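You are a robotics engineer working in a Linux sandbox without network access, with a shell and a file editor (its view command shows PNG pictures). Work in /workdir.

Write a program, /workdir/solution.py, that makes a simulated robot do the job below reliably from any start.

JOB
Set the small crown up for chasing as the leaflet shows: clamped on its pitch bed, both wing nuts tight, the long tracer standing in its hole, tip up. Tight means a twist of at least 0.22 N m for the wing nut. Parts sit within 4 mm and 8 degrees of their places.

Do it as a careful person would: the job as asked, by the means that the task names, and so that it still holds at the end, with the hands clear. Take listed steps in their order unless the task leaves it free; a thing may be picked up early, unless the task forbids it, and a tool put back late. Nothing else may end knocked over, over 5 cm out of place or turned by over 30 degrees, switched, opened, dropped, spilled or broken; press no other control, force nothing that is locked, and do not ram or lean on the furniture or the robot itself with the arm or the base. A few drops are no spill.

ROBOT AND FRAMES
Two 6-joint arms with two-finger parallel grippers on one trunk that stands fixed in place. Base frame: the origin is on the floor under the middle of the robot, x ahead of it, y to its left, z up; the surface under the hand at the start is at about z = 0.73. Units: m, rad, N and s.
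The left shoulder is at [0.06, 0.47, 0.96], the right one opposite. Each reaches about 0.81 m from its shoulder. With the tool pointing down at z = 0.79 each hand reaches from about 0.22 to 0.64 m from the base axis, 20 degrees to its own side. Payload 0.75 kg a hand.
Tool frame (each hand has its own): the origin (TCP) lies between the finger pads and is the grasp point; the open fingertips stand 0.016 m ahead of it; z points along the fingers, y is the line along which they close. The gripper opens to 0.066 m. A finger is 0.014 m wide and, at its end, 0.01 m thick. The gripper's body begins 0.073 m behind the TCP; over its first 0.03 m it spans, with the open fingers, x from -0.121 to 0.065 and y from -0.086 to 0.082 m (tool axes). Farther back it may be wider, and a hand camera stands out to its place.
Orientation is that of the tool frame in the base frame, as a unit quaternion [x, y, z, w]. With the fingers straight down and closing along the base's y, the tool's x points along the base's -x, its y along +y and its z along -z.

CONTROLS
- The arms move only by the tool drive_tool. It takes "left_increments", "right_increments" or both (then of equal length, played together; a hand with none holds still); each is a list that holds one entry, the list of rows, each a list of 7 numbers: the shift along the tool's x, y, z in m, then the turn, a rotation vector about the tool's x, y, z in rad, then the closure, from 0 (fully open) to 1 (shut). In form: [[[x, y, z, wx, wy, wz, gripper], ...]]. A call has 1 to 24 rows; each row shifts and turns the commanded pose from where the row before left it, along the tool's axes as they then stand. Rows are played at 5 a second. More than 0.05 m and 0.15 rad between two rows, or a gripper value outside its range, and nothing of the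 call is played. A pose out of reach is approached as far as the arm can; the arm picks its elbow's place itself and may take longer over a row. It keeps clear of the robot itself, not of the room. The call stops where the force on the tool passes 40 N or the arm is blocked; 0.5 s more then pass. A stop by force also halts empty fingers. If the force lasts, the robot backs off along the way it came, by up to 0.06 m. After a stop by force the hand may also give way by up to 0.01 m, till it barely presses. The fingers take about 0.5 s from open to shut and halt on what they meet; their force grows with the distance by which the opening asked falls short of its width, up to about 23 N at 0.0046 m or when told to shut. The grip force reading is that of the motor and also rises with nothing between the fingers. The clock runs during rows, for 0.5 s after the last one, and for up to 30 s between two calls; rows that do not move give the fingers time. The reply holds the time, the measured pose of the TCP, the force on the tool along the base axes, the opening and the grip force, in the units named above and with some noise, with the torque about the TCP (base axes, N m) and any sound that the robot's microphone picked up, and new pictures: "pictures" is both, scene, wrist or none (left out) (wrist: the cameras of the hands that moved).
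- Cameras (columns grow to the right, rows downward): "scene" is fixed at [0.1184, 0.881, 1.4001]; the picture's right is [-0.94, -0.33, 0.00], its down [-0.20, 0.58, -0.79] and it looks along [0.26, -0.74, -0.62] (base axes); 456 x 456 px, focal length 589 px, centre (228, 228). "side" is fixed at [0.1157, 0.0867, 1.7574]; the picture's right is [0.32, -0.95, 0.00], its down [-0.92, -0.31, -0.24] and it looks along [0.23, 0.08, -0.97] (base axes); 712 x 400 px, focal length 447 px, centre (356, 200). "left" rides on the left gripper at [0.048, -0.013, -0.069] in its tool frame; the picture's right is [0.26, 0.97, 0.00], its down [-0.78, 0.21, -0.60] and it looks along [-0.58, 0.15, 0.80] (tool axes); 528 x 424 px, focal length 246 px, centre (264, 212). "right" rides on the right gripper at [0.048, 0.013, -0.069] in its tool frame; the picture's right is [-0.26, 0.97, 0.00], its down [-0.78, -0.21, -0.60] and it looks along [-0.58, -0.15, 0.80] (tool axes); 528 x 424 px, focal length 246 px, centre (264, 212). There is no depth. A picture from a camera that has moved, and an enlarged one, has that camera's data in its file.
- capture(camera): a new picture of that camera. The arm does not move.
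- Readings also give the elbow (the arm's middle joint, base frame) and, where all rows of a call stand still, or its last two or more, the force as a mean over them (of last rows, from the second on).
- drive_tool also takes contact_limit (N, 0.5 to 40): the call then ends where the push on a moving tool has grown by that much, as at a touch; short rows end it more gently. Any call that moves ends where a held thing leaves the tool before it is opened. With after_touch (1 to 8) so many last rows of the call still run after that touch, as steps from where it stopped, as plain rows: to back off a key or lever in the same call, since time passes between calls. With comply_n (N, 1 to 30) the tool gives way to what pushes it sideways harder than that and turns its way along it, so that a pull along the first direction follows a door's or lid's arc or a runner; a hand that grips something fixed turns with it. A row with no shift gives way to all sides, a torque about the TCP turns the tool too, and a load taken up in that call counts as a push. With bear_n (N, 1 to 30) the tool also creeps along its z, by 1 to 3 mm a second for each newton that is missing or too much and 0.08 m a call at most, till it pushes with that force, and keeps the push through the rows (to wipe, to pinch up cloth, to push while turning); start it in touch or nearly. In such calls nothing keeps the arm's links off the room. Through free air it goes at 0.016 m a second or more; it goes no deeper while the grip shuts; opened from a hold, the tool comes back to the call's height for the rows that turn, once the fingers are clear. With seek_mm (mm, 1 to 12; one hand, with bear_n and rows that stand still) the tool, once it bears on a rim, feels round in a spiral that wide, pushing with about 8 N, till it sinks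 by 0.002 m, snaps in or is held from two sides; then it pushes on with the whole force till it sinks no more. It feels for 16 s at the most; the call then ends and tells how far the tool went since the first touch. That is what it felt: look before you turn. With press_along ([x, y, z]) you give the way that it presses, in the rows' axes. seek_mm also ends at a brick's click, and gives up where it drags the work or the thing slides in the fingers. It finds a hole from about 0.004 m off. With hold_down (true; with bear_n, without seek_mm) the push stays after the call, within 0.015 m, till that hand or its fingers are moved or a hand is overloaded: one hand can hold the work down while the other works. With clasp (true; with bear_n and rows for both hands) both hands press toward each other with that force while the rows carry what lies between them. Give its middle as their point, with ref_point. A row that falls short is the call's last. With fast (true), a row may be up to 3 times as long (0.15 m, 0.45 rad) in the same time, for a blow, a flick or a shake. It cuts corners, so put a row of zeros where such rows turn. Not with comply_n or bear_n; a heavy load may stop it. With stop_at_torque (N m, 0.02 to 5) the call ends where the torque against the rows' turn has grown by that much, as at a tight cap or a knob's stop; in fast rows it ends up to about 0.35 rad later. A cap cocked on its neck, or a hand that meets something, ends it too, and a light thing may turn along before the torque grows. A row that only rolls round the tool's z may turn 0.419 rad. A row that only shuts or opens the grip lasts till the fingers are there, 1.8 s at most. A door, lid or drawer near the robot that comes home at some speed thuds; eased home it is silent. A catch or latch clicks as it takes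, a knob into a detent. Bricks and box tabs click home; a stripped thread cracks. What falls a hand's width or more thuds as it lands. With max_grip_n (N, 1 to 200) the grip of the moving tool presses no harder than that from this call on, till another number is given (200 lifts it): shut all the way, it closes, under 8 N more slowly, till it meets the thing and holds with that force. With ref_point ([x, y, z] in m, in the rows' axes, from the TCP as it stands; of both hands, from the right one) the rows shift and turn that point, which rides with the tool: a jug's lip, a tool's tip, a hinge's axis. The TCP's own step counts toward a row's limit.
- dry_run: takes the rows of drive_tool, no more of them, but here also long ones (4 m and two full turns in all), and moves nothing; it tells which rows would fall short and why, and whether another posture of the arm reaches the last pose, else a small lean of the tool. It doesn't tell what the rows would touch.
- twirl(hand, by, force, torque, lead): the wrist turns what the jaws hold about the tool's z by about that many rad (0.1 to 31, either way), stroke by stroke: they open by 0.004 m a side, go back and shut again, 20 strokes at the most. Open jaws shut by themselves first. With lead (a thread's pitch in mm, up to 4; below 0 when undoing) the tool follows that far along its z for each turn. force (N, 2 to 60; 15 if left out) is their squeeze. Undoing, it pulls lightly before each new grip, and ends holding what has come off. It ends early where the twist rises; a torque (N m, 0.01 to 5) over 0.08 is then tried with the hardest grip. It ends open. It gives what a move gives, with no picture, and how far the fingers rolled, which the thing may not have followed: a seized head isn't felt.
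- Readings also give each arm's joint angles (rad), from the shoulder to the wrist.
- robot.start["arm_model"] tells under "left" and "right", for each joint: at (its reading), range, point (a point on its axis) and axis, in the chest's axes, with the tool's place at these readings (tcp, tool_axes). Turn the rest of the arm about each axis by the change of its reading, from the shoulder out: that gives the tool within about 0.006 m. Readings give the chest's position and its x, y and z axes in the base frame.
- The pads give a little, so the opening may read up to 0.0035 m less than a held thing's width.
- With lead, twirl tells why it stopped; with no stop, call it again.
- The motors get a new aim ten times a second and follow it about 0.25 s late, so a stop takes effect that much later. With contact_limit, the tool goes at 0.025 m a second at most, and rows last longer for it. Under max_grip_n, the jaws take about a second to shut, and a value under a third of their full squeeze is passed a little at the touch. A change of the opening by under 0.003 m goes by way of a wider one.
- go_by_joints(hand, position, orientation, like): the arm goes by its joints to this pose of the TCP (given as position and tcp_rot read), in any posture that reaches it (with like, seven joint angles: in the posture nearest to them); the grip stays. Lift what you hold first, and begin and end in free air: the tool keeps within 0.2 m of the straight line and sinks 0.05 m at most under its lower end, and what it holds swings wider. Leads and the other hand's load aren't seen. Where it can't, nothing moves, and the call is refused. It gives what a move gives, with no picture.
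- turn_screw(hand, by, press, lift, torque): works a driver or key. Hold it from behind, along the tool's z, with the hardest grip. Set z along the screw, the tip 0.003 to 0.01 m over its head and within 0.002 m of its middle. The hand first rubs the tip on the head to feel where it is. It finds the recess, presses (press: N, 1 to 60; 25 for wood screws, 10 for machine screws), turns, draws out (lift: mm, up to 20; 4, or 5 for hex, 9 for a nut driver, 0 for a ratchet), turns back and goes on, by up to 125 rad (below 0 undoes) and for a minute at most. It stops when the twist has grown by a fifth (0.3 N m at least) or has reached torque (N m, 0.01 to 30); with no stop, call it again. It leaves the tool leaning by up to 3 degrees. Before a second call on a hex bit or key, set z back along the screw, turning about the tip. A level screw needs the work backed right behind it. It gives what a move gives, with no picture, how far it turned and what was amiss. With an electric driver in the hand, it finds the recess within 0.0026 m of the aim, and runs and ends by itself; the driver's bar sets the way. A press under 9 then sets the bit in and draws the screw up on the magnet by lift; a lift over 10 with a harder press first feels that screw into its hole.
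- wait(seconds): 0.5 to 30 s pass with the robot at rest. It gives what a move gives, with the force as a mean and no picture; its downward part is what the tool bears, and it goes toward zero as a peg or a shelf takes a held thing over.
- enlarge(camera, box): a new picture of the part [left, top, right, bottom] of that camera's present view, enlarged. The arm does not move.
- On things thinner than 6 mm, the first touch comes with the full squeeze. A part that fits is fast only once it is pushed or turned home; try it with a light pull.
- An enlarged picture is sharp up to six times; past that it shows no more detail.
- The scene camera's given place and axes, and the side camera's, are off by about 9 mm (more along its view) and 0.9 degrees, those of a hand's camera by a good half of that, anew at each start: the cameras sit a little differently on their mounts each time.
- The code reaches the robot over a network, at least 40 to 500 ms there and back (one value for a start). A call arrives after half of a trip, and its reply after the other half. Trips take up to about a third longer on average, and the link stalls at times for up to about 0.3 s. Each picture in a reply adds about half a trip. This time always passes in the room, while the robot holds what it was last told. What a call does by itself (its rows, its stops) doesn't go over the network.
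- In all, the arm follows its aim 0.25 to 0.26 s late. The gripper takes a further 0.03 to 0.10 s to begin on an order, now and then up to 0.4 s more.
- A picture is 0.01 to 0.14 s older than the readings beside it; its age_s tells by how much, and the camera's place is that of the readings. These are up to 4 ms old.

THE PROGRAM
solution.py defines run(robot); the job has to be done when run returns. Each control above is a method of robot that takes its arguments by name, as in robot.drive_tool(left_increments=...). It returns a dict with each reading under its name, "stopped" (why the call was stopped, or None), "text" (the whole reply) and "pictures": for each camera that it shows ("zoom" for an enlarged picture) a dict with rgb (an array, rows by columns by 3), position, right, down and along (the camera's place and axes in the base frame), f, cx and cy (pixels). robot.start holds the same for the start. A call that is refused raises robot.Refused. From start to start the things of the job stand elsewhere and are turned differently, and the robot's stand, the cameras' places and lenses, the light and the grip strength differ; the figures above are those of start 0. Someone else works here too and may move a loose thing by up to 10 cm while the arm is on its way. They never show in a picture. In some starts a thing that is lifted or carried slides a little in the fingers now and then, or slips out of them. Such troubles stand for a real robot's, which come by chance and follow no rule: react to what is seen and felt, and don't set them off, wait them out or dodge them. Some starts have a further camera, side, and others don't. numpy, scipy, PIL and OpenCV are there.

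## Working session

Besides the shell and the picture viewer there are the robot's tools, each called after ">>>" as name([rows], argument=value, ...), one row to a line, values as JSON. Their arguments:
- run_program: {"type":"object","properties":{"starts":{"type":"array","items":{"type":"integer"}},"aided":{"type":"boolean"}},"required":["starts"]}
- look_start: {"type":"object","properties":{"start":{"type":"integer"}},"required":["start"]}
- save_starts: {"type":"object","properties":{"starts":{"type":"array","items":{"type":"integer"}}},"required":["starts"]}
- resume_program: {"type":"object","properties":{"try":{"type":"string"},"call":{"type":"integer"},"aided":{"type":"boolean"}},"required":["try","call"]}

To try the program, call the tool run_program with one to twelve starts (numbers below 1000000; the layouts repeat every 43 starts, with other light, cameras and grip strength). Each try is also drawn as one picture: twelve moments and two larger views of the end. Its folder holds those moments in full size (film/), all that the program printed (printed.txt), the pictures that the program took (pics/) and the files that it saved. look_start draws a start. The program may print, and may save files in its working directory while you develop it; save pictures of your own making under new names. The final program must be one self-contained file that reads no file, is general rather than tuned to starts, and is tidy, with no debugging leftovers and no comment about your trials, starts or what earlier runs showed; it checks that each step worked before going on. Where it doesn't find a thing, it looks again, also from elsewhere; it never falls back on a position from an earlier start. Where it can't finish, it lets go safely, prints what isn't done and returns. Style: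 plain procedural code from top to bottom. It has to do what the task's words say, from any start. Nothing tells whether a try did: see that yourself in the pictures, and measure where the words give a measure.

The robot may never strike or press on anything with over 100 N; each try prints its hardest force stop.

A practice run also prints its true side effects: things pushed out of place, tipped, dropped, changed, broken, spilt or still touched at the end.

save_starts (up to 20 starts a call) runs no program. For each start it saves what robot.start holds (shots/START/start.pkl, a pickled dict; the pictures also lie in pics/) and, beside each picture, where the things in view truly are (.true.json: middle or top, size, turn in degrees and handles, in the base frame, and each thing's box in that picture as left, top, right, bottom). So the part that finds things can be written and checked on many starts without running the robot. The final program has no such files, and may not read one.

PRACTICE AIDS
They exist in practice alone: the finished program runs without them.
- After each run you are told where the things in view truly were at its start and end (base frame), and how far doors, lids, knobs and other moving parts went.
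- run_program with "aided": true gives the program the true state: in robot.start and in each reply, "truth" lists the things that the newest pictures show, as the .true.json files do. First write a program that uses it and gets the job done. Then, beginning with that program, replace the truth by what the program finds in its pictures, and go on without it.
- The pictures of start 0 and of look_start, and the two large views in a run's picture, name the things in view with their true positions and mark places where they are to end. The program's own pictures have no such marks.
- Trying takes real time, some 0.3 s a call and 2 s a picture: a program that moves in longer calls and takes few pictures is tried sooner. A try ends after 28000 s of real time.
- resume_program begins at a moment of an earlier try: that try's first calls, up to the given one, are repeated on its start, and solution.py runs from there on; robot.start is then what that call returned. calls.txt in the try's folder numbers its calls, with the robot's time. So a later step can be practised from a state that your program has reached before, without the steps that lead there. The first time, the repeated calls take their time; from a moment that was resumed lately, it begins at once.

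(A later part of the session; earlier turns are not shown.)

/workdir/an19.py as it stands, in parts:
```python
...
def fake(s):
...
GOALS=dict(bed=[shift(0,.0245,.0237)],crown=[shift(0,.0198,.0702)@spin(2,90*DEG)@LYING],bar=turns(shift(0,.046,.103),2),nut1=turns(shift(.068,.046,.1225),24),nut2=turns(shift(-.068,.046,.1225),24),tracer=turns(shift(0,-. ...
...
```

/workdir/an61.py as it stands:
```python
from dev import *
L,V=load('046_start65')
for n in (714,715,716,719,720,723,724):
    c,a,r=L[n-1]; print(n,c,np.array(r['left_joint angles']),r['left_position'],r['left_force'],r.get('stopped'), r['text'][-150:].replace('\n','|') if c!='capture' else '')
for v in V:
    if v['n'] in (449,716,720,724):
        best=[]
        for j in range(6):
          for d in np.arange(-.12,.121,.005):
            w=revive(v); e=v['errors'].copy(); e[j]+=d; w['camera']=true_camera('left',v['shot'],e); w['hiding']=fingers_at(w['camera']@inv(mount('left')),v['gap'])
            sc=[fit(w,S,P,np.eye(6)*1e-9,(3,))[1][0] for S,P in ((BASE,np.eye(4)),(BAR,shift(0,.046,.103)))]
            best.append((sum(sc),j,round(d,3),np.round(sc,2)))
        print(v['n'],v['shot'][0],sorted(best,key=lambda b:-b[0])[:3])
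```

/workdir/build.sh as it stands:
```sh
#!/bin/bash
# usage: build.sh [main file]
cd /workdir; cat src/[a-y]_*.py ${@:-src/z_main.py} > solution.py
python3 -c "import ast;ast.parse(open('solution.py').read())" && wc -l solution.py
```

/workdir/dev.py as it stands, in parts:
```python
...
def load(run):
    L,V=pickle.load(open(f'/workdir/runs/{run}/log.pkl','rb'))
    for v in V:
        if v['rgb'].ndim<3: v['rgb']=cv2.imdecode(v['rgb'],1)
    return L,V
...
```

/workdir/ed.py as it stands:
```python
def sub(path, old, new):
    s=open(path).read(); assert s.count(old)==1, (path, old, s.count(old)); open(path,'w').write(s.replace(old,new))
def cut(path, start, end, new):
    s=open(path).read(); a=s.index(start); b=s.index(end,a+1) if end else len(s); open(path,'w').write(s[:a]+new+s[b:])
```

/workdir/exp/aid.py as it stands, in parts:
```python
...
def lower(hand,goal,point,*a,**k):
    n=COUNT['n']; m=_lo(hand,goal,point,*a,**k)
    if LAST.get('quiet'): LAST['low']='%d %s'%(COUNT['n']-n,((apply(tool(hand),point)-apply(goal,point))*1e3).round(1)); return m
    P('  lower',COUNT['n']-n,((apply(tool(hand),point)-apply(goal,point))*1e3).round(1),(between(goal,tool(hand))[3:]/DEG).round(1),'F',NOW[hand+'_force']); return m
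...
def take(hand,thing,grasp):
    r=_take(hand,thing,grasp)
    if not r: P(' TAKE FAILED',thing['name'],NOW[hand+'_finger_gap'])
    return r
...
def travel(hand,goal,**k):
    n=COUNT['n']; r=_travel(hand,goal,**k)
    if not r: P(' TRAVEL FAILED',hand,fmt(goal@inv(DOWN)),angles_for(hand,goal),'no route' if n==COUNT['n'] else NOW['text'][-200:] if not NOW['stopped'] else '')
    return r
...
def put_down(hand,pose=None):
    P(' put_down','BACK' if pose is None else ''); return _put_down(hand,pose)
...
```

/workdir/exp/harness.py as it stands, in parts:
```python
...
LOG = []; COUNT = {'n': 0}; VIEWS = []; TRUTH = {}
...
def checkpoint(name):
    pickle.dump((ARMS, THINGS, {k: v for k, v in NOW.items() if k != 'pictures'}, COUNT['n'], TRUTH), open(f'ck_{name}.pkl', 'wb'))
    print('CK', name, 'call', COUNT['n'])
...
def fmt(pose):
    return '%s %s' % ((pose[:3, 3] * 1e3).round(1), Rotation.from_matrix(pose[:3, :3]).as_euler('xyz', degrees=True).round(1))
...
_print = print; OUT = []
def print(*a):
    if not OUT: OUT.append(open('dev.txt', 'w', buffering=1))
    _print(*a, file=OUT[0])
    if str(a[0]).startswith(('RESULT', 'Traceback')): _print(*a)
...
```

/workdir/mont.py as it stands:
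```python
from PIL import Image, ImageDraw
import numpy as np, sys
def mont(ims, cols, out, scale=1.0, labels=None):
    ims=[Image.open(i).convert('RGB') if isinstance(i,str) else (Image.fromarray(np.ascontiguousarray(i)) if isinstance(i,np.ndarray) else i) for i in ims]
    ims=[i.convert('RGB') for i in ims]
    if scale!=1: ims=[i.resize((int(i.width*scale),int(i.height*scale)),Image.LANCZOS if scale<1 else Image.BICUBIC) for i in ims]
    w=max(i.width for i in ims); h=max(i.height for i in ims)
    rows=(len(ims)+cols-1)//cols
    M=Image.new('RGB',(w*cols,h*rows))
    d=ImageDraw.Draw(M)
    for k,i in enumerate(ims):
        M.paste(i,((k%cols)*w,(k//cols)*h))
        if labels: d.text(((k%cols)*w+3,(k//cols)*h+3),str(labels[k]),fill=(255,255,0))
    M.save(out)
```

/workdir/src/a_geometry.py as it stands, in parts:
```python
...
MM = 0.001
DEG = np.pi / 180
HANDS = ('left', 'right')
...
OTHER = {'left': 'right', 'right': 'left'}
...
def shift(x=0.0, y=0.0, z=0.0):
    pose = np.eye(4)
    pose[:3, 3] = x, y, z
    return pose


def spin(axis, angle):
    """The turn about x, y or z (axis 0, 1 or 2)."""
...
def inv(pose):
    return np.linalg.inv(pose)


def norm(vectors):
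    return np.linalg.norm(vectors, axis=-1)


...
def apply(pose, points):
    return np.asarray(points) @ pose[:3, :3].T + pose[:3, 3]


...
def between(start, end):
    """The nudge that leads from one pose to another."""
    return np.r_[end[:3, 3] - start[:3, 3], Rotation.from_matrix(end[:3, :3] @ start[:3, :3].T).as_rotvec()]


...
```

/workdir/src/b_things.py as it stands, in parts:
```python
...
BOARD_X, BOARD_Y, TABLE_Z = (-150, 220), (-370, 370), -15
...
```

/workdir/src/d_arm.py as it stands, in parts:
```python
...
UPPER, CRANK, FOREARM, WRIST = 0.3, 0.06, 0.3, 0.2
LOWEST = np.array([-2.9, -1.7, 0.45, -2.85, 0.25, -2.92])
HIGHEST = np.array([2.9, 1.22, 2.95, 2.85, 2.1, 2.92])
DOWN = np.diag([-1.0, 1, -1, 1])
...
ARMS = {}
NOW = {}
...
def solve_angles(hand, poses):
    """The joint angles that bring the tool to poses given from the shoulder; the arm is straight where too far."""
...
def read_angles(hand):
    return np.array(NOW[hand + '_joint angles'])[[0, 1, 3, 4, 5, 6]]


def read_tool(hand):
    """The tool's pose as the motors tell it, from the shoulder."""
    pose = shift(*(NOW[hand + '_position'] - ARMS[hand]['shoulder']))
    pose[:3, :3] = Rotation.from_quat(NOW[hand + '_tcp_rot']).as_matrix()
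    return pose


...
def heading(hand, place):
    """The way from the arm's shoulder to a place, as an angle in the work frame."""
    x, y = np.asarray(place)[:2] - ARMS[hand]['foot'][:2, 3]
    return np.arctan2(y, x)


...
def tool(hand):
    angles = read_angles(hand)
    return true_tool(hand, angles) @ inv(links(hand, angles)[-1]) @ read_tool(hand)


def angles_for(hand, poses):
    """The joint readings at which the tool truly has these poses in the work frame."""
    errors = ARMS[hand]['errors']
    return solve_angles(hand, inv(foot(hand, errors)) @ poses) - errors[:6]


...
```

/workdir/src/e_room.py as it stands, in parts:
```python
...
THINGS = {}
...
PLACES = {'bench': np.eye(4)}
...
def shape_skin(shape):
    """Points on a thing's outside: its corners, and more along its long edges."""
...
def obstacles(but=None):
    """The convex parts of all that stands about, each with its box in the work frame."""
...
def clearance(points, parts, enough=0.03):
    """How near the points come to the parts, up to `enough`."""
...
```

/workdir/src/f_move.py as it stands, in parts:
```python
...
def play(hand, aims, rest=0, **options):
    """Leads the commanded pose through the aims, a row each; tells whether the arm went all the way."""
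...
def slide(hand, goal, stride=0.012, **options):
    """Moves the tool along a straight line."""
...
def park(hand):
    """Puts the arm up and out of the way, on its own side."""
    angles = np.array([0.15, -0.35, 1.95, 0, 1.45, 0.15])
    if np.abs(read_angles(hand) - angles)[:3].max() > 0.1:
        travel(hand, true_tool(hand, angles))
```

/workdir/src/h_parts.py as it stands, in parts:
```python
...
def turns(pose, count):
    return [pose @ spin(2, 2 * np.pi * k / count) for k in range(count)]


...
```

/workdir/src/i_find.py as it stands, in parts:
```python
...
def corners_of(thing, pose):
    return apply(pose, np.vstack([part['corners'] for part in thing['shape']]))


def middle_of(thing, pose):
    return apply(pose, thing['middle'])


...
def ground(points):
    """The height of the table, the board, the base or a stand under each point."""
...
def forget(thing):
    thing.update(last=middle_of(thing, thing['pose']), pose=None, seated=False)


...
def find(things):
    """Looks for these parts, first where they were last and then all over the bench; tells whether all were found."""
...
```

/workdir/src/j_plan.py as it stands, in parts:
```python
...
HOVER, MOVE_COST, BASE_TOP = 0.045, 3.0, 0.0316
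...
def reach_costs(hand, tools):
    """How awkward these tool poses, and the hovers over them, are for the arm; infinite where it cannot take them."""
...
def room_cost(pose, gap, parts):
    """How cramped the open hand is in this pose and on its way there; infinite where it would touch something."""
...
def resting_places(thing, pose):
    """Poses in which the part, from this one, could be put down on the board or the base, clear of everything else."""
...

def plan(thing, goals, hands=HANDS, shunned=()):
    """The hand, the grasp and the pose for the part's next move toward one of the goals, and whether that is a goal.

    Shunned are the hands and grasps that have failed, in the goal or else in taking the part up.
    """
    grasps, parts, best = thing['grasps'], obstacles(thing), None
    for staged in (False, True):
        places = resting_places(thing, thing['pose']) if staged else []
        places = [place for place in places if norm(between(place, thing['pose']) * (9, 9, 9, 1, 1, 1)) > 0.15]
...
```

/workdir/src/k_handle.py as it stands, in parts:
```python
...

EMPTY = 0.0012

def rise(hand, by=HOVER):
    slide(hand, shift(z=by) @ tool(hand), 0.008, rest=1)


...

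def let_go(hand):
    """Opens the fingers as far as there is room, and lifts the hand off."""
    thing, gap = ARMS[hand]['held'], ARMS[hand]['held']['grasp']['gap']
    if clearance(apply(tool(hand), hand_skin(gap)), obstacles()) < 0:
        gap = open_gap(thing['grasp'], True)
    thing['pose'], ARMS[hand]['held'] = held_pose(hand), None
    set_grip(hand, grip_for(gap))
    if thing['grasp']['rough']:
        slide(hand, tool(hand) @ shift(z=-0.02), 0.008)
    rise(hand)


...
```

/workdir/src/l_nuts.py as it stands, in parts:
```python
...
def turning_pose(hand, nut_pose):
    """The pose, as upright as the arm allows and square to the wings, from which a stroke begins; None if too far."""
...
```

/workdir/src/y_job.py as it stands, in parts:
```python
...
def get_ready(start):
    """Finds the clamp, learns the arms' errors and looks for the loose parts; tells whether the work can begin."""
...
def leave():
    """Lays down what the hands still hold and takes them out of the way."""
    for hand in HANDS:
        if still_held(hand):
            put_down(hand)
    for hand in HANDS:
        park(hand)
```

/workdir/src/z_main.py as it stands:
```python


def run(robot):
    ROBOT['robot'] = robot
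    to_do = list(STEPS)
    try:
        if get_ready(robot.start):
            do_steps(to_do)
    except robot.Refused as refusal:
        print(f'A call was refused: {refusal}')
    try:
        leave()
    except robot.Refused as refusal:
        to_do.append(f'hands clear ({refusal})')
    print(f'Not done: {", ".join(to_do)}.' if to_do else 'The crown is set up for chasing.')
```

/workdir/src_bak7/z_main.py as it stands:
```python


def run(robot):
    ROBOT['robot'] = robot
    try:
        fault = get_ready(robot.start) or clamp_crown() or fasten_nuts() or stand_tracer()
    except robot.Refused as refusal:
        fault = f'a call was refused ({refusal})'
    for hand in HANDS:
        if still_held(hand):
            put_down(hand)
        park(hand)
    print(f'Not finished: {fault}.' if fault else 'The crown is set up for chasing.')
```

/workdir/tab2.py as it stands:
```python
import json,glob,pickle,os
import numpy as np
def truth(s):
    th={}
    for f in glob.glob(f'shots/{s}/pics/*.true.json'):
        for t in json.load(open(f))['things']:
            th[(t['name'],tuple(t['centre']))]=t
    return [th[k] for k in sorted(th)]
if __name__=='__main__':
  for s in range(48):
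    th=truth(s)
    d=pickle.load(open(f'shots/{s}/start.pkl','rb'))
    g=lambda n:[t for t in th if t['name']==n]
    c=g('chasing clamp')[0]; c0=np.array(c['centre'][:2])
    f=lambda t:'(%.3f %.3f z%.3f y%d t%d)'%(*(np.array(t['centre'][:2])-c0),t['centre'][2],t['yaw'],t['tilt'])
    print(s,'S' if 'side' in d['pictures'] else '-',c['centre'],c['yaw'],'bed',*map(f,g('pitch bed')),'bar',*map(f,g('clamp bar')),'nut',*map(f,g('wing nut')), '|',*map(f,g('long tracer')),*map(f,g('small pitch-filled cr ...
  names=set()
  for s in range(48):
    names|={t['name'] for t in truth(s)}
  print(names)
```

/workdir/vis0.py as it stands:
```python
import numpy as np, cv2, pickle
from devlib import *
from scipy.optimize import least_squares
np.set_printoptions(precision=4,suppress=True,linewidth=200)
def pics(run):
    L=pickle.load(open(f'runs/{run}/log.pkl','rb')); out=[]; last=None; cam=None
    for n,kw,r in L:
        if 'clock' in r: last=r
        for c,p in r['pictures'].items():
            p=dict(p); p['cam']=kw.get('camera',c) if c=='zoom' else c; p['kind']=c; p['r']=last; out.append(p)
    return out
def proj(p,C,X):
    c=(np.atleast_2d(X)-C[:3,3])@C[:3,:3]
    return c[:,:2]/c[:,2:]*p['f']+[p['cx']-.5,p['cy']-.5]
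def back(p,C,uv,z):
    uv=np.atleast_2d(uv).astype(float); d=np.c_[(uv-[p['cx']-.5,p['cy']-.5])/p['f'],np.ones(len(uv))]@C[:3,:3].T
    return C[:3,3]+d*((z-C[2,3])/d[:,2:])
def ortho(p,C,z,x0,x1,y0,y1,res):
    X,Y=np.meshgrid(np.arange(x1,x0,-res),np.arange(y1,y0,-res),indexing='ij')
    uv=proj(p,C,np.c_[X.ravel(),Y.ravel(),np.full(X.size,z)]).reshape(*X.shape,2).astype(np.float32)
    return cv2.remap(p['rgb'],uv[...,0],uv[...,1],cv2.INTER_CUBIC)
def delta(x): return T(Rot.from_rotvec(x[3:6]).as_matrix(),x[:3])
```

```bash
cd /workdir; sed -i 's/for n in (714,715,716,719,720,723,724)/for n in (715,719,723)/' an61.py; python3 an61.py; python3 - <<'E'
import pickle
L,V=pickle.load(open('/workdir/runs/046_start65/log.pkl','rb'))
print(L[714][2]['text']); print(L[715][2])
print(pickle.load(open('/workdir/shots/0/start.pkl','rb'))['arm_model']['left'])
E
```

```text
715 drive_tool [ 0.709  0.995  0.     0.415 -0.014  1.82   0.6  ] [0.4892, 0.1062, 0.9228] [6.6, -5.7, 1.7] None low a turn about the tool's z of: [3.665, -2.443]|chest position: [0.0, -0.0001, 0.96]|chest axes: [[1.0, 0.0, 0.0], [0.0, 1.0, 0.0], [0.0, 0.0, 1.0]]
719 drive_tool [ 0.705  0.993  0.     0.414 -0.017  1.812  0.606] [0.4923, 0.1068, 0.9242] [7.8, -6.9, 2.0] None low a turn about the tool's z of: [3.665, -2.443]|chest position: [0.0, -0.0001, 0.96]|chest axes: [[1.0, 0.0, 0.0], [0.0, 1.0, 0.0], [0.0, 0.0, 1.0]]
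723 drive_tool [ 0.703  1.021  0.     0.375 -0.014  1.845  0.6  ] [0.4911, 0.1084, 0.9195] [11.4, -10.2, -0.2] None low a turn about the tool's z of: [3.665, -2.443]|chest position: [0.0, -0.0001, 0.96]|chest axes: [[1.0, 0.0, 0.0], [0.0, 1.0, 0.0], [0.0, 0.0, 1.0]]
449 [ 0.709  0.934  0.567 -0.016  1.698  2.587] [(np.float64(1.1387036756700593), 2, np.float64(0.005), array([0.56, 0.58])), (np.float64(1.098597633480787), 0, np.float64(0.0), array([0.49, 0.61])), (np.float64(1.098597633480787), 1, np.float64(0.0), array([0.49, 0.61]))]
716 [ 0.709  0.995  0.415 -0.014  1.82   0.6  ] [(np.float64(1.2089890482832362), 2, np.float64(-0.045), array([0.48, 0.73])), (np.float64(0.910015217940175), 2, np.float64(-0.04), array([0.33, 0.58])), (np.float64(0.7357258289303262), 4, np.float64(-0.035), array([0.23, 0.5 ]))]
720 [ 0.705  0.993  0.414 -0.017  1.812  0.606] [(np.float64(1.153208671532413), 2, np.float64(-0.045), array([0.48, 0.67])), (np.float64(1.024997399980394), 2, np.float64(-0.05), array([0.37, 0.65])), (np.float64(0.6781858191400393), 4, np.float64(-0.04), array([0.2 , 0.48]))]
724 [ 0.703  1.021  0.375 -0.014  1.845  0.6  ] [(np.float64(1.0766722364426153), 2, np.float64(-0.085), array([0.55, 0.53])), (np.float64(0.9321478757423697), 2, np.float64(-0.09), array([0.28, 0.66])), (np.float64(0.7396318919552316), 2, np.float64(-0.095), array([0.2 , 0.54]))]
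clock: 1075.0
left_position: [0.4892, 0.1062, 0.9228]
left_tcp_rot: [0.052, 0.998, 0.032, -0.03]
left_force: [6.6, -5.7, 1.7]
left_torque: [0.03, 0.04, -0.1]
left_finger_gap: 0.0554
left_gripper_force: 0.1
left_joint angles: [0.709, 0.995, 0.0, 0.415, -0.014, 1.82, 0.6]
left_elbow: [0.2762, 0.2831, 1.0719]
right_position: [0.3273, -0.4293, 1.0504]
right_tcp_rot: [0.001, 0.999, 0.009, 0.037]
right_force: [4.9, 1.8, 2.7]
right_torque: [-0.03, -0.06, 0.06]
right_finger_gap: 0.0561
right_gripper_force: 0.0
right_joint angles: [0.147, -0.342, 0.0, 1.957, 0.005, 1.45, 0.15]
right_elbow: [0.0148, -0.4763, 1.2618]
left joints allow a turn about the tool's z of: [3.665, -2.443]
chest position: [0.0, -0.0001, 0.96]
chest axes: [[1.0, 0.0, 0.0], [0.0, 1.0, 0.0], [0.0, 0.0, 1.0]]
{'stopped': None, 'text': 'taken', 'taken': '', 'truth': [{'name': 'pitch bed', 'centre': [0.418, 0.076, 0.784], 'size': [0.11, 0.056, 0.03], 'yaw': -90.0, 'tilt': 0, 'foot_top_z': [0.769, 0.799]}, {'name': 'small pitch-filled crown', 'centre': [0.417, 0.07, 0.815], 'size': [0.058, 0.058, 0.094], 'yaw': -1.0, 'tilt': 90, 'foot_top_z': [0.783, 0.847]}, {'name': 'clamp bar', 'centre': [0.417, 0.099, 0.852], 'size': [0.024, 0.165, 0.015], 'yaw': 90.0, 'tilt': 0, 'foot_top_z': [0.845, 0.86]}, {'name': 'long tracer', 'centre': [0.55, -0.233, 0.764], 'size': [0.01, 0.01, 0.095], 'yaw': -90.0, 'tilt': 90, 'foot_top_z': [0.759, 0.769]}, {'name': 'wing nut', 'centre': [0.485, 0.098, 0.871], 'size': [0.041, 0.019, 0.022], 'yaw': 176.0, 'tilt': 0, 'foot_top_z': [0.86, 0.882]}, {'name': 'wing nut', 'centre': [0.349, 0.098, 0.871], 'size': [0.041, 0.019, 0.022], 'yaw': -176.0, 'tilt': 0, 'foot_top_z': [0.86, 0.882]}, {'name': 'chasing clamp', 'centre': [0.417, 0.052, 0.807], 'size': [0.244, 0.174, 0.124], 'yaw': -90.0,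 'tilt': 0, 'foot_top_z': [0.745, 0.868]}, {'name': 'grey work board', 'centre': [0.452, 0.052, 0.747], 'size': [0.74, 0.37, 0.035], 'yaw': -90.0, 'tilt': 0, 'foot_top_z': [0.73, 0.765]}, {'name': 'leaflet', 'centre': [0.767, 0.024, 0.863], 'size': [0.42, 0.193, 0.265], 'yaw': -92.0, 'tilt': 0, 'foot_top_z': [0.73, 0.995]}]}
{'at': [0.5407, -0.04154, 0.00017, 1.77133, 0.00017, 1.43187, 0.53686], 'range': [[-3.05433, 3.05433], [-1.81514, 1.22173], [0.0, 0.0], [0.03491, 3.10669], [-3.05433, 3.05433], [-1.8326, 2.19911], [-3.05433, 3.05433]], 'point': [[0.06, 0.47, -0.048], [0.06, 0.47, 0.0], [0.06, 0.47, 0.0], [0.1003, 0.4458, 0.3022], [0.2696, 0.3441, 0.2706], [0.3543, 0.2933, 0.2547], [0.3525, 0.2943, 0.15]], 'axis': [[0.0, 0.0, -1.0], [0.5148, 0.8573, 0.0], [0.0, 0.0, 0.0], [0.5148, 0.8573, 0.0], [-0.8465, 0.5083, 0.1582], [0.5148, 0.8573, -0.0002], [0.0172, -0.0101, 0.9998]], 'slides': [False, False, False, False, False, False, False], 'tcp': [0.3509, 0.2953, 0.055], 'tool_axes': [[-0.9999, 0.003, 0.0165], [0.0032, 0.9999, 0.01], [-0.0165, 0.0101, -0.9998]]}
```

```bash
cd /workdir; cat > an62.py <<'E'
from dev import *
a,t,n,_,_=pickle.load(open('runs/046_start65/ck_tight_other_nut.pkl','rb')); ARMS.update(a); THINGS.clear(); THINGS.update(t); NOW.update(n)
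h='left'; p=turning_pose(h,THINGS['other nut']['pose']); print(angles_for(h,p),angles_for(h,p@shift(z=-HOVER)),ARMS[h]['trim'],solve_angles(h,ARMS[h]['aim']),read_angles(h),solve_angles(h,read_tool(h)))
for f in sorted(glob.glob('runs/04[26]_*/log.pkl')):
    L,V=pickle.load(open(f,'rb')); lo=[]
    for i,(c,a,r) in enumerate(L):
        for h in HANDS:
            if h+'_joint angles' in r and r[h+'_joint angles'][3]<.5 and h+'_increments' in a: lo.append((i+1,h[0],r[h+'_joint angles'][3]))
    print(f,lo[:12])
E
python3 an62.py
```

```text
[ 0.707  0.936  0.657 -0.015  1.626  0.603] [ 0.707  0.962  0.456 -0.015  1.801  0.603] [ 0.001 -0.047  0.026 -0.    -0.018 -0.   ] [ 0.702  0.937  0.451 -0.013  1.796  0.599] [ 0.703  1.021  0.375 -0.014  1.845  0.6  ] [ 0.703  1.011  0.391 -0.015  1.835  0.602]
runs/042_start110/log.pkl [(93, 'l', 0.469)]
runs/042_start114/log.pkl []
runs/042_start13/log.pkl [(438, 'r', 0.478), (439, 'r', 0.459), (441, 'r', 0.454), (475, 'r', 0.499)]
runs/042_start7/log.pkl [(48, 'r', 0.415), (55, 'r', 0.468), (65, 'r', 0.499), (440, 'r', 0.483), (442, 'r', 0.48)]
runs/042_start77/log.pkl []
runs/042_start78/log.pkl [(169, 'l', 0.499)]
runs/042_start80/log.pkl []
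runs/046_start43/log.pkl []
runs/046_start44/log.pkl []
runs/046_start45/log.pkl [(19, 'r', 0.48), (270, 'r', 0.49)]
runs/046_start48/log.pkl [(142, 'r', 0.492), (460, 'r', 0.49), (461, 'r', 0.461), (463, 'r', 0.445), (487, 'r', 0.483), (489, 'r', 0.492), (498, 'r', 0.49)]
runs/046_start51/log.pkl [(626, 'l', 0.475), (627, 'l', 0.494)]
runs/046_start58/log.pkl [(54, 'r', 0.435), (369, 'r', 0.492), (371, 'r', 0.499)]
runs/046_start63/log.pkl []
runs/046_start65/log.pkl [(50, 'l', 0.475), (715, 'l', 0.415), (719, 'l', 0.414), (723, 'l', 0.375)]
```

```bash
cd /workdir; cat > an63.py <<'E'
"""share of random placements that no grasp reaches"""
from an19 import *
rng=np.random.default_rng(int(sys.argv[1]))
if len(sys.argv)>3: LOWEST[2]=float(sys.argv[3])
def graspable(t):
    parts=obstacles(t); tools=np.array([t['pose']@g['approach'] for g in t['grasps']])
    c=np.minimum(*[reach_costs(h,tools) for h in HANDS])
    if c.min()==np.inf: return 'far'
    return 'ok' if any(room_cost(tools[k],t['grasps'][k]['gap'],parts)<np.inf for k in np.argsort(c) if c[k]<np.inf) else 'cramped'
res={}; bad=[]
for it in range(int(sys.argv[2])):
    s=int(rng.integers(43)); c=fake(s)
    for n,g in GOALS.items():
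        t=THINGS[n]; p0=t['pose']; parts=[p for p in obstacles(t) if p[2][2]>.004]
        for k in range(50):
            a=rng.uniform(0,7); P=shift(*rng.uniform(.03,.1)*np.array([np.cos(a),np.sin(a)]))@p0
            if n in('tracer','crown','bar'):
                P=shift(*P[:2,3])@spin(2,np.arctan2(*P[1::-1,2 if n!='bar' else 0]))@t['rests'][0]
            m=middle_of(t,P)
            if -.13<m[0]<.2 and abs(m[1])<.35 and clearance(apply(P,shape_skin(t['shape'])),parts)>.008: break
        else: t['pose']=g[0]; continue
        t['pose']=P; r=graspable(t); res.setdefault(t['kind'],[]).append(r)
        if r!='ok': bad.append((s,n,P,r)); print(s,c[:2],n,r,(m*1e3).round(),round(np.arctan2(*P[1::-1,2 if n in('tracer','crown') else 0])/DEG),flush=True)
        t['pose']=g[0]
for k,v in res.items(): print(k,len(v),{r:v.count(r) for r in set(v)})
pickle.dump(bad,open('bad%s.pkl'%sys.argv[1],'wb'))
E
(time python3 an63.py 1 150 > o1.txt) 2>&1 | grep real & python3 an63.py 1 150 0.52 > o2.txt; wait; cat o1.txt; tail -5 o2.txt
```

```text
real	0m41.401s
27 [0.367, 0.002] crown cramped [-118.  212.   26.] 90
19 [0.367, 0.002] nut1 cramped [  32. -338.   -7.] 35
42 [0.417, -0.048] tracer cramped [ 148. -321.    5.] 0
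14 [0.367, 0.202] nut2 cramped [ -90. -295.   -4.] 26
14 [0.367, 0.202] tracer cramped [ 146. -322.    5.] 0
14 [0.367, 0.202] bed cramped [133. -16.  15.] -5
14 [0.367, 0.202] nut2 cramped [   4. -335.   -4.] 26
34 [0.367, -0.098] nut1 cramped [  56. -335.   -7.] 7
5 [0.417, 0.002] bar cramped [ -23. -145.    7.] 0
25 [0.417, -0.048] nut2 cramped [ -45. -324.   -7.] -3
39 [0.417, -0.098] bar cramped [  11. -146.    7.] 0
18 [0.417, -0.048] nut2 cramped [ -62. -344.   -7.] -3
40 [0.417, 0.002] bar cramped [  18. -144.    7.] 0
5 [0.417, 0.002] bar cramped [ -12. -144.    7.] 0
18 [0.417, -0.048] nut2 cramped [ -38. -313.   -7.] -3
14 [0.367, 0.202] nut2 cramped [ -13. -345.   -4.] 26
11 [0.417, 0.052] bar cramped [  21. -147.    7.] 0
27 [0.367, 0.002] crown cramped [-115.  260.   26.] 90
27 [0.367, 0.002] tracer cramped [ 145. -249.    5.] 0
25 [0.417, -0.048] nut2 cramped [ -24. -334.   -7.] -3
3 [0.417, 0.052] tracer cramped [ 145. -324.    5.] 0
25 [0.417, -0.048] nut2 cramped [ -84. -325.   -7.] -3
30 [0.417, -0.048] bar cramped [  13. -144.    7.] 0
14 [0.367, 0.202] nut2 cramped [ -58. -304.   -4.] 26
14 [0.367, 0.202] bed cramped [127. -80.  15.] -5
14 [0.367, 0.202] nut2 cramped [  -0. -322.   -4.] 26
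19 [0.367, 0.002] nut1 cramped [  -7. -313.   -7.] 35
18 [0.417, -0.048] nut2 cramped [  34. -349.   -7.] -3
8 [0.417, 0.002] bar cramped [  16. -149.    7.] 0
33 [0.367, -0.048] bed cramped [119. 150.  15.] -134
25 [0.417, -0.048] nut2 cramped [  39. -335.   -7.] -3
10 [0.367, 0.002] tracer cramped [ 151. -322.    5.] 0
34 [0.367, -0.098] nut1 cramped [  53. -321.   -7.] 7
8 [0.417, 0.002] bar cramped [  36. -146.    7.] 0
34 [0.367, -0.098] nut1 cramped [  48. -309.   -7.] 7
7 [0.367, 0.002] crown cramped [-116.  266.   26.] 90
34 [0.367, -0.098] nut1 cramped [ 185. -340.   -7.] 7
11 [0.417, 0.052] bar cramped [ -28. -147.    7.] 0
14 [0.367, 0.202] nut2 cramped [  28. -349.   -4.] 26
34 [0.367, -0.098] nut1 cramped [ 114. -329.   -7.] 7
30 [0.417, -0.048] bed cramped [ 33. 275.  15.] 1
39 [0.417, -0.098] bar cramped [ -32. -145.    7.] 0
27 [0.367, 0.002] tracer cramped [ 152. -242.    5.] 0
33 [0.367, -0.048] crown cramped [-114.  209.   26.] 90
11 [0.417, 0.052] bar cramped [  14. -142.    7.] 0
34 [0.367, -0.098] crown cramped [-117.  260.   26.] 90
34 [0.367, -0.098] nut1 cramped [  70. -320.   -7.] 7
25 [0.417, -0.048] nut2 cramped [ -17. -325.   -7.] -3
33 [0.367, -0.048] bed cramped [165.  42.  15.] -134
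bed 150 {'ok': 145, 'cramped': 5}
crown 150 {'ok': 145, 'cramped': 5}
bar 142 {'ok': 131, 'cramped': 11}
nut 300 {'ok': 278, 'cramped': 22}
tracer 150 {'ok': 144, 'cramped': 6}
bed 150 {'ok': 145, 'cramped': 5}
crown 150 {'ok': 145, 'cramped': 5}
bar 142 {'ok': 131, 'cramped': 11}
nut 300 {'ok': 278, 'cramped': 22}
tracer 150 {'ok': 144, 'cramped': 6}
```

```bash
cd /workdir; python3 - <<'E'
from ed import *
sub('src/d_arm.py','[-2.9, -1.7, 0.45,','[-2.9, -1.7, 0.52,')
sub('src/j_plan.py','def plan(thing, goals','''def way_out(thing):
    """The level shift, in a straight line past everything else, that best takes the part into the open."""
    points = apply(thing['pose'], shape_skin(thing['shape']))
    around = [part for part in obstacles(thing) if part[2][2] > points[:, 2].min() + 0.005]
    now = clearance(points, around, 0.035)
    best = (now, None)
    for turn in turns(np.eye(4), 36):
        for way in np.arange(0.01, 0.18, 0.01)[:, None] * turn[:3, 0]:
            room = clearance(points + way, around, 0.035)
            x, y, _ = apply(inv(PLACES['bench']), middle_of(thing, thing['pose']) + way) / MM
            if room < min(now - 0.002, 0.005) or not (BOARD_X[0] + 25 < x < BOARD_X[1] - 25 and abs(y) < BOARD_Y[1] - 15):
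                break
            if room - 0.1 * norm(way) > best[0]:
                best = (room - 0.1 * norm(way), way)
    return best[1]


def plan(thing, goals''')
sub('src/k_handle.py','def let_go(hand):','''def drag(thing):
    """Draws a part that no grasp reaches into the open, the shut fingers bearing on its top; tells whether it tried."""
    way, parts = way_out(thing), obstacles(thing)
    if way is None:
        return False
    top = shift(*middle_of(thing, thing['pose'])[:2], corners_of(thing, thing['pose'])[:, 2].max())
    choices = []
    for hand, lean, turn in itertools.product(HANDS, (0, 12, 24, 36), turns(DOWN, 12)):
        pose = top @ spin(2, heading(hand, top[:3, 3])) @ spin(1, -lean * DEG) @ turn @ shift(z=-0.016)
        path = np.array([shift(*way * share) @ pose for share in (0, 0.5, 1)])
        cost = reach_costs(hand, path).max()
        if cost < np.inf:
            choices.append((cost + max(room_cost(at, 0, parts) for at in path), hand, pose))
    cost, hand, pose = min(choices, key=lambda choice: choice[0], default=(np.inf, None, None))
    if cost == np.inf:
        return False
    park(OTHER[hand])
    ARMS[hand]['grip'] = 1.0
    if not travel(hand, shift(z=HOVER) @ pose):
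        return False
    slide(hand, shift(z=0.015) @ pose, 0.008, rest=1)
    if -0.02 < lower(hand, shift(z=-0.025) @ pose, (0, 0, 0.016)) - 0.025 < 0.005:
        aim, way = ARMS[hand]['aim'], (read_tool(hand) @ inv(tool(hand)))[:3, :3] @ way
        shares = np.linspace(0, 1, int(norm(way) / 0.005) + 1)
        play(hand, [shift(*way * share) @ aim for share in (0, 0, *shares)], bear_n=DRAG_N)
        ARMS[hand].update(aim=read_tool(hand), adrift=True)
    rise(hand)
    forget(thing)
    return True


def let_go(hand):''')
sub('src/k_handle.py','EMPTY = 0.0012','EMPTY, DRAG_N = 0.0012, 5')
E
cat > exp/drag.py <<'E'
def main(robot):
    global way_out, DRAG_N
    ok = get_ready(robot.start); checkpoint('ready')
    real=way_out
    for n in ('bar','bed','tracer','nut','crown'):
        t=THINGS[n]
        if t['pose'] is None: continue
        pts=apply(t['pose'],shape_skin(t['shape'])); around=[p for p in obstacles(t) if p[2][2]>pts[:,2].min()+.005]
        m=middle_of(t,t['pose'])
        if m[2]>dict(bar=.012,bed=.02,tracer=.01,nut=.02,crown=.03)[n]: print('skip',n); continue
        ways=[.05*T[:3,0] for T in turns(np.eye(4),12)]
        ways=[w for w in ways if -.125<(m+w)[0]<.195 and abs((m+w)[1])<.34 and all(clearance(pts+w*s,around)>.008 for s in (.3,.6,1))]
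        if not ways: continue
        w=ways[np.random.default_rng(1).integers(len(ways))]
        way_out=lambda t:w
        P('drag',n,(m*1e3).round(),fmt(t['pose']),'way',(w*1e3).round())
        r=drag(t); P(' ->',r,[ (L[2]['text'][-260:]) for L in LOG[-3:] if 'bear_n' in L[1]])
        find([t])
        if t['pose'] is not None: P('RESULT moved',n,((middle_of(t,t['pose'])-m)*1e3).round(),'asked',(w*1e3).round(),fmt(t['pose']))
        _print(n,((middle_of(t,t['pose'])-m)*1e3).round() if t['pose'] is not None else None,'asked',(w*1e3).round())
    leave()
E
./build.sh exp/harness.py exp/aid.py exp/drag.py; python3 - <<'E'
import sys; sys.argv=['']
from an19 import *
for s in range(43):
    fake(s); print(s,[(n,(middle_of(t,t['pose'])*1e3).round().astype(int).tolist()) for n,t in THINGS.items() if n in('tracer','crown') and (abs(t['pose'][0,3]-(.133 if n=='tracer' else -.04))>.005 )],end=' ')
E
```

```text
2076 solution.py
0 [] 1 [] 2 [] 3 [] 4 [] 5 [] 6 [] 7 [] 8 [] 9 [] 10 [] 11 [] 12 [] 13 [] 14 [] 15 [] 16 [] 17 [] 18 [] 19 [] 20 [] 21 [] 22 [] 23 [] 24 [] 25 [] 26 [] 27 [] 28 [] 29 [] 30 [] 31 [] 32 [] 33 [] 34 [] 35 [] 36 [] 37 [] 38 [] 39 [] 40 [] 41 [] 42 [] 
```

```bash
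cd /workdir; python3 - <<'E'
from ed import *
sub('exp/drag.py',"""        if t['pose'] is None: continue
""","""        if t['pose'] is None: continue
        if n in ('tracer','crown'):
            pl=[p for p in resting_places(t,t['pose']) if ground(p[None,:3,3])[0]==0 and norm(p[:2,3]-t['pose'][:2,3])<.13 and norm(between(p,t['pose'])[3:])<.6]
            pl.sort(key=lambda p:-clearance(apply(p,shape_skin(t['shape'])),[q for q in obstacles(t) if q[2][2]>.005],.06))
            mv=pl and plan(t,pl[:5])
            if mv and take(mv['hand'],t,t['grasps'][mv['grasp']]): put_down(mv['hand'],mv['pose'])
            if t['pose'] is not None: forget(t)
            if not find([t]): continue
""")
E
./build.sh exp/harness.py exp/aid.py exp/drag.py
```

```text
2083 solution.py
```

>>> run_program(starts=[63,45,58], aided=true)

```text
start 63: the program ran to its end; ended at 297 s after 139 calls; force stops 0; side effects: none; picture: runs/047_start63/film.png
truly, at the start (base frame, m): pitch bed middle [0.581, 0.412, 0.76], turned 108.0 degrees; small pitch-filled crown middle [0.427, 0.347, 0.78], turned 0.0 degrees; clamp bar middle [0.456, -0.248, 0.752], turned 93.0 degrees; long tracer middle [0.6, -0.183, 0.764], turned -90.0 degrees; wing nut middle [0.609, -0.222, 0.756], turned -1.0 degrees; wing nut middle [0.357, -0.123, 0.756], turned 169.0 degrees; chasing clamp middle [0.467, 0.102, 0.807], turned -90.0 degrees; grey work board middle [0.502, 0.102, 0.747], turned -90.0 degrees
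truly, at the end (base frame, m): pitch bed middle [0.547, 0.386, 0.76], turned 114.0 degrees; small pitch-filled crown middle [0.426, 0.347, 0.78], turned 0.0 degrees; clamp bar middle [0.456, -0.162, 0.752], turned 93.0 degrees; long tracer middle [0.618, -0.078, 0.75], turned -58.0 degrees; wing nut middle [0.609, -0.222, 0.756], turned -1.0 degrees; wing nut middle [0.357, -0.123, 0.756], turned 169.0 degrees; blue name plate middle [0.467, 0.605, 0.766], turned -90.0 degrees; red name plate middle [0.515, 0.605, 0.766], turned -90.0 degrees; plate block middle [0.515, 0.605, 0.74], turned -90.0 degrees; yellow name plate middle [0.563, 0.605, 0.766], turned -90.0 degrees
bar [ 1. 87. -1.] asked [-25.  43.   0.]
bed [-34. -25.  -0.] asked [-43. -25.   0.]

start 45: the program ran to its end; ended at 359 s after 216 calls; force stops 0; side effects: none; picture: runs/047_start45/film.png
truly, at the start (base frame, m): pitch bed middle [0.465, 0.329, 0.76], turned 17.0 degrees; small pitch-filled crown middle [0.327, 0.247, 0.78], turned 0.0 degrees; clamp bar middle [0.526, -0.065, 0.752], turned -15.0 degrees; long tracer middle [0.5, -0.283, 0.764], turned -90.0 degrees; wing nut middle [0.323, -0.293, 0.756], turned 126.0 degrees; wing nut middle [0.41, -0.28, 0.756], turned 30.0 degrees; chasing clamp middle [0.367, 0.002, 0.807], turned -90.0 degrees; grey work board middle [0.402, 0.002, 0.747], turned -90.0 degrees
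truly, at the end (base frame, m): pitch bed middle [0.443, 0.289, 0.76], turned 17.0 degrees; small pitch-filled crown middle [0.442, 0.197, 0.774], turned 152.0 degrees; clamp bar middle [0.496, 0.021, 0.752], turned -17.0 degrees; long tracer middle [0.496, -0.14, 0.75], turned -58.0 degrees; wing nut middle [0.323, -0.293, 0.756], turned 126.0 degrees; wing nut middle [0.367, -0.277, 0.756], turned 30.0 degrees; blue name plate middle [0.367, 0.505, 0.766], turned -90.0 degrees; red name plate middle [0.415, 0.505, 0.766], turned -90.0 degrees; yellow name plate middle [0.463, 0.505, 0.766], turned -90.0 degrees; plate block middle [0.415, 0.505, 0.74], turned -90.0 degrees; divider middle [0.615, 0.478, 0.768], turned -90.0 degrees; blue checked cloth middle [0.453, 0.681, 0.747]; divider middle [0.615, 0.522, 0.768], turned -90.0 degrees; slotted block middle [0.615, 0.5, 0.74], turned -90.0 degrees
bar [-31.  85.  -0.] asked [-25.  43.   0.]
bed [-22. -40.  -0.] asked [-25. -43.   0.]
tracer [-20.  37.  -0.] asked [-25.  43.   0.]
nut [-43.   3.   1.] asked [-50.   0.   0.]
crown [20. 21. -0.] asked [43. 25.  0.]

start 58: the program ran to its end; ended at 351 s after 183 calls; force stops 0; side effects: none; picture: runs/047_start58/film.png
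truly, at the start (base frame, m): pitch bed middle [0.462, 0.15, 0.76], turned -86.0 degrees; small pitch-filled crown middle [0.377, 0.197, 0.78], turned 0.0 degrees; clamp bar middle [0.554, -0.156, 0.752], turned -168.0 degrees; long tracer middle [0.55, -0.333, 0.764], turned -90.0 degrees; wing nut middle [0.394, -0.292, 0.756], turned 132.0 degrees; wing nut middle [0.46, -0.302, 0.756], turned 16.0 degrees; chasing clamp middle [0.417, -0.048, 0.807], turned -90.0 degrees; grey work board middle [0.452, -0.048, 0.747], turned -90.0 degrees; blue name plate middle [0.417, 0.455, 0.766], turned -90.0 degrees; red name plate middle [0.465, 0.455, 0.766], turned -90.0 degrees; yellow name plate middle [0.513, 0.455, 0.766], turned -90.0 degrees; plate block middle [0.465, 0.455, 0.74], turned -90.0 degrees; leaflet middle [0.774, -0.107, 0.863], turned -92.0 degrees
truly, at the end (base frame, m): pitch bed middle [0.499, 0.163, 0.76], turned -88.0 degrees; small pitch-filled crown middle [0.376, 0.197, 0.78], turned 0.0 degrees; clamp bar middle [0.596, -0.067, 0.752], turned -168.0 degrees; long tracer middle [0.55, -0.333, 0.764], turned -89.0 degrees; wing nut middle [0.394, -0.292, 0.756], turned 132.0 degrees; wing nut middle [0.42, -0.32, 0.756], turned 23.0 degrees; blue name plate middle [0.417, 0.455, 0.766], turned -90.0 degrees; red name plate middle [0.465, 0.455, 0.766], turned -90.0 degrees; yellow name plate middle [0.513, 0.455, 0.766], turned -90.0 degrees; plate block middle [0.465, 0.455, 0.74], turned -90.0 degrees; blue checked cloth middle [0.504, 0.631, 0.747]; divider middle [0.665, 0.428, 0.768], turned -90.0 degrees; divider middle [0.665, 0.472, 0.768], turned -90.0 degrees
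bar [41. 90. -0.] asked [ 0. 50.  0.]
bed [38. 15.  2.] asked [43. 25.  0.]
nut [-40. -17.  -0.] asked [-43. -25.   0.]
```

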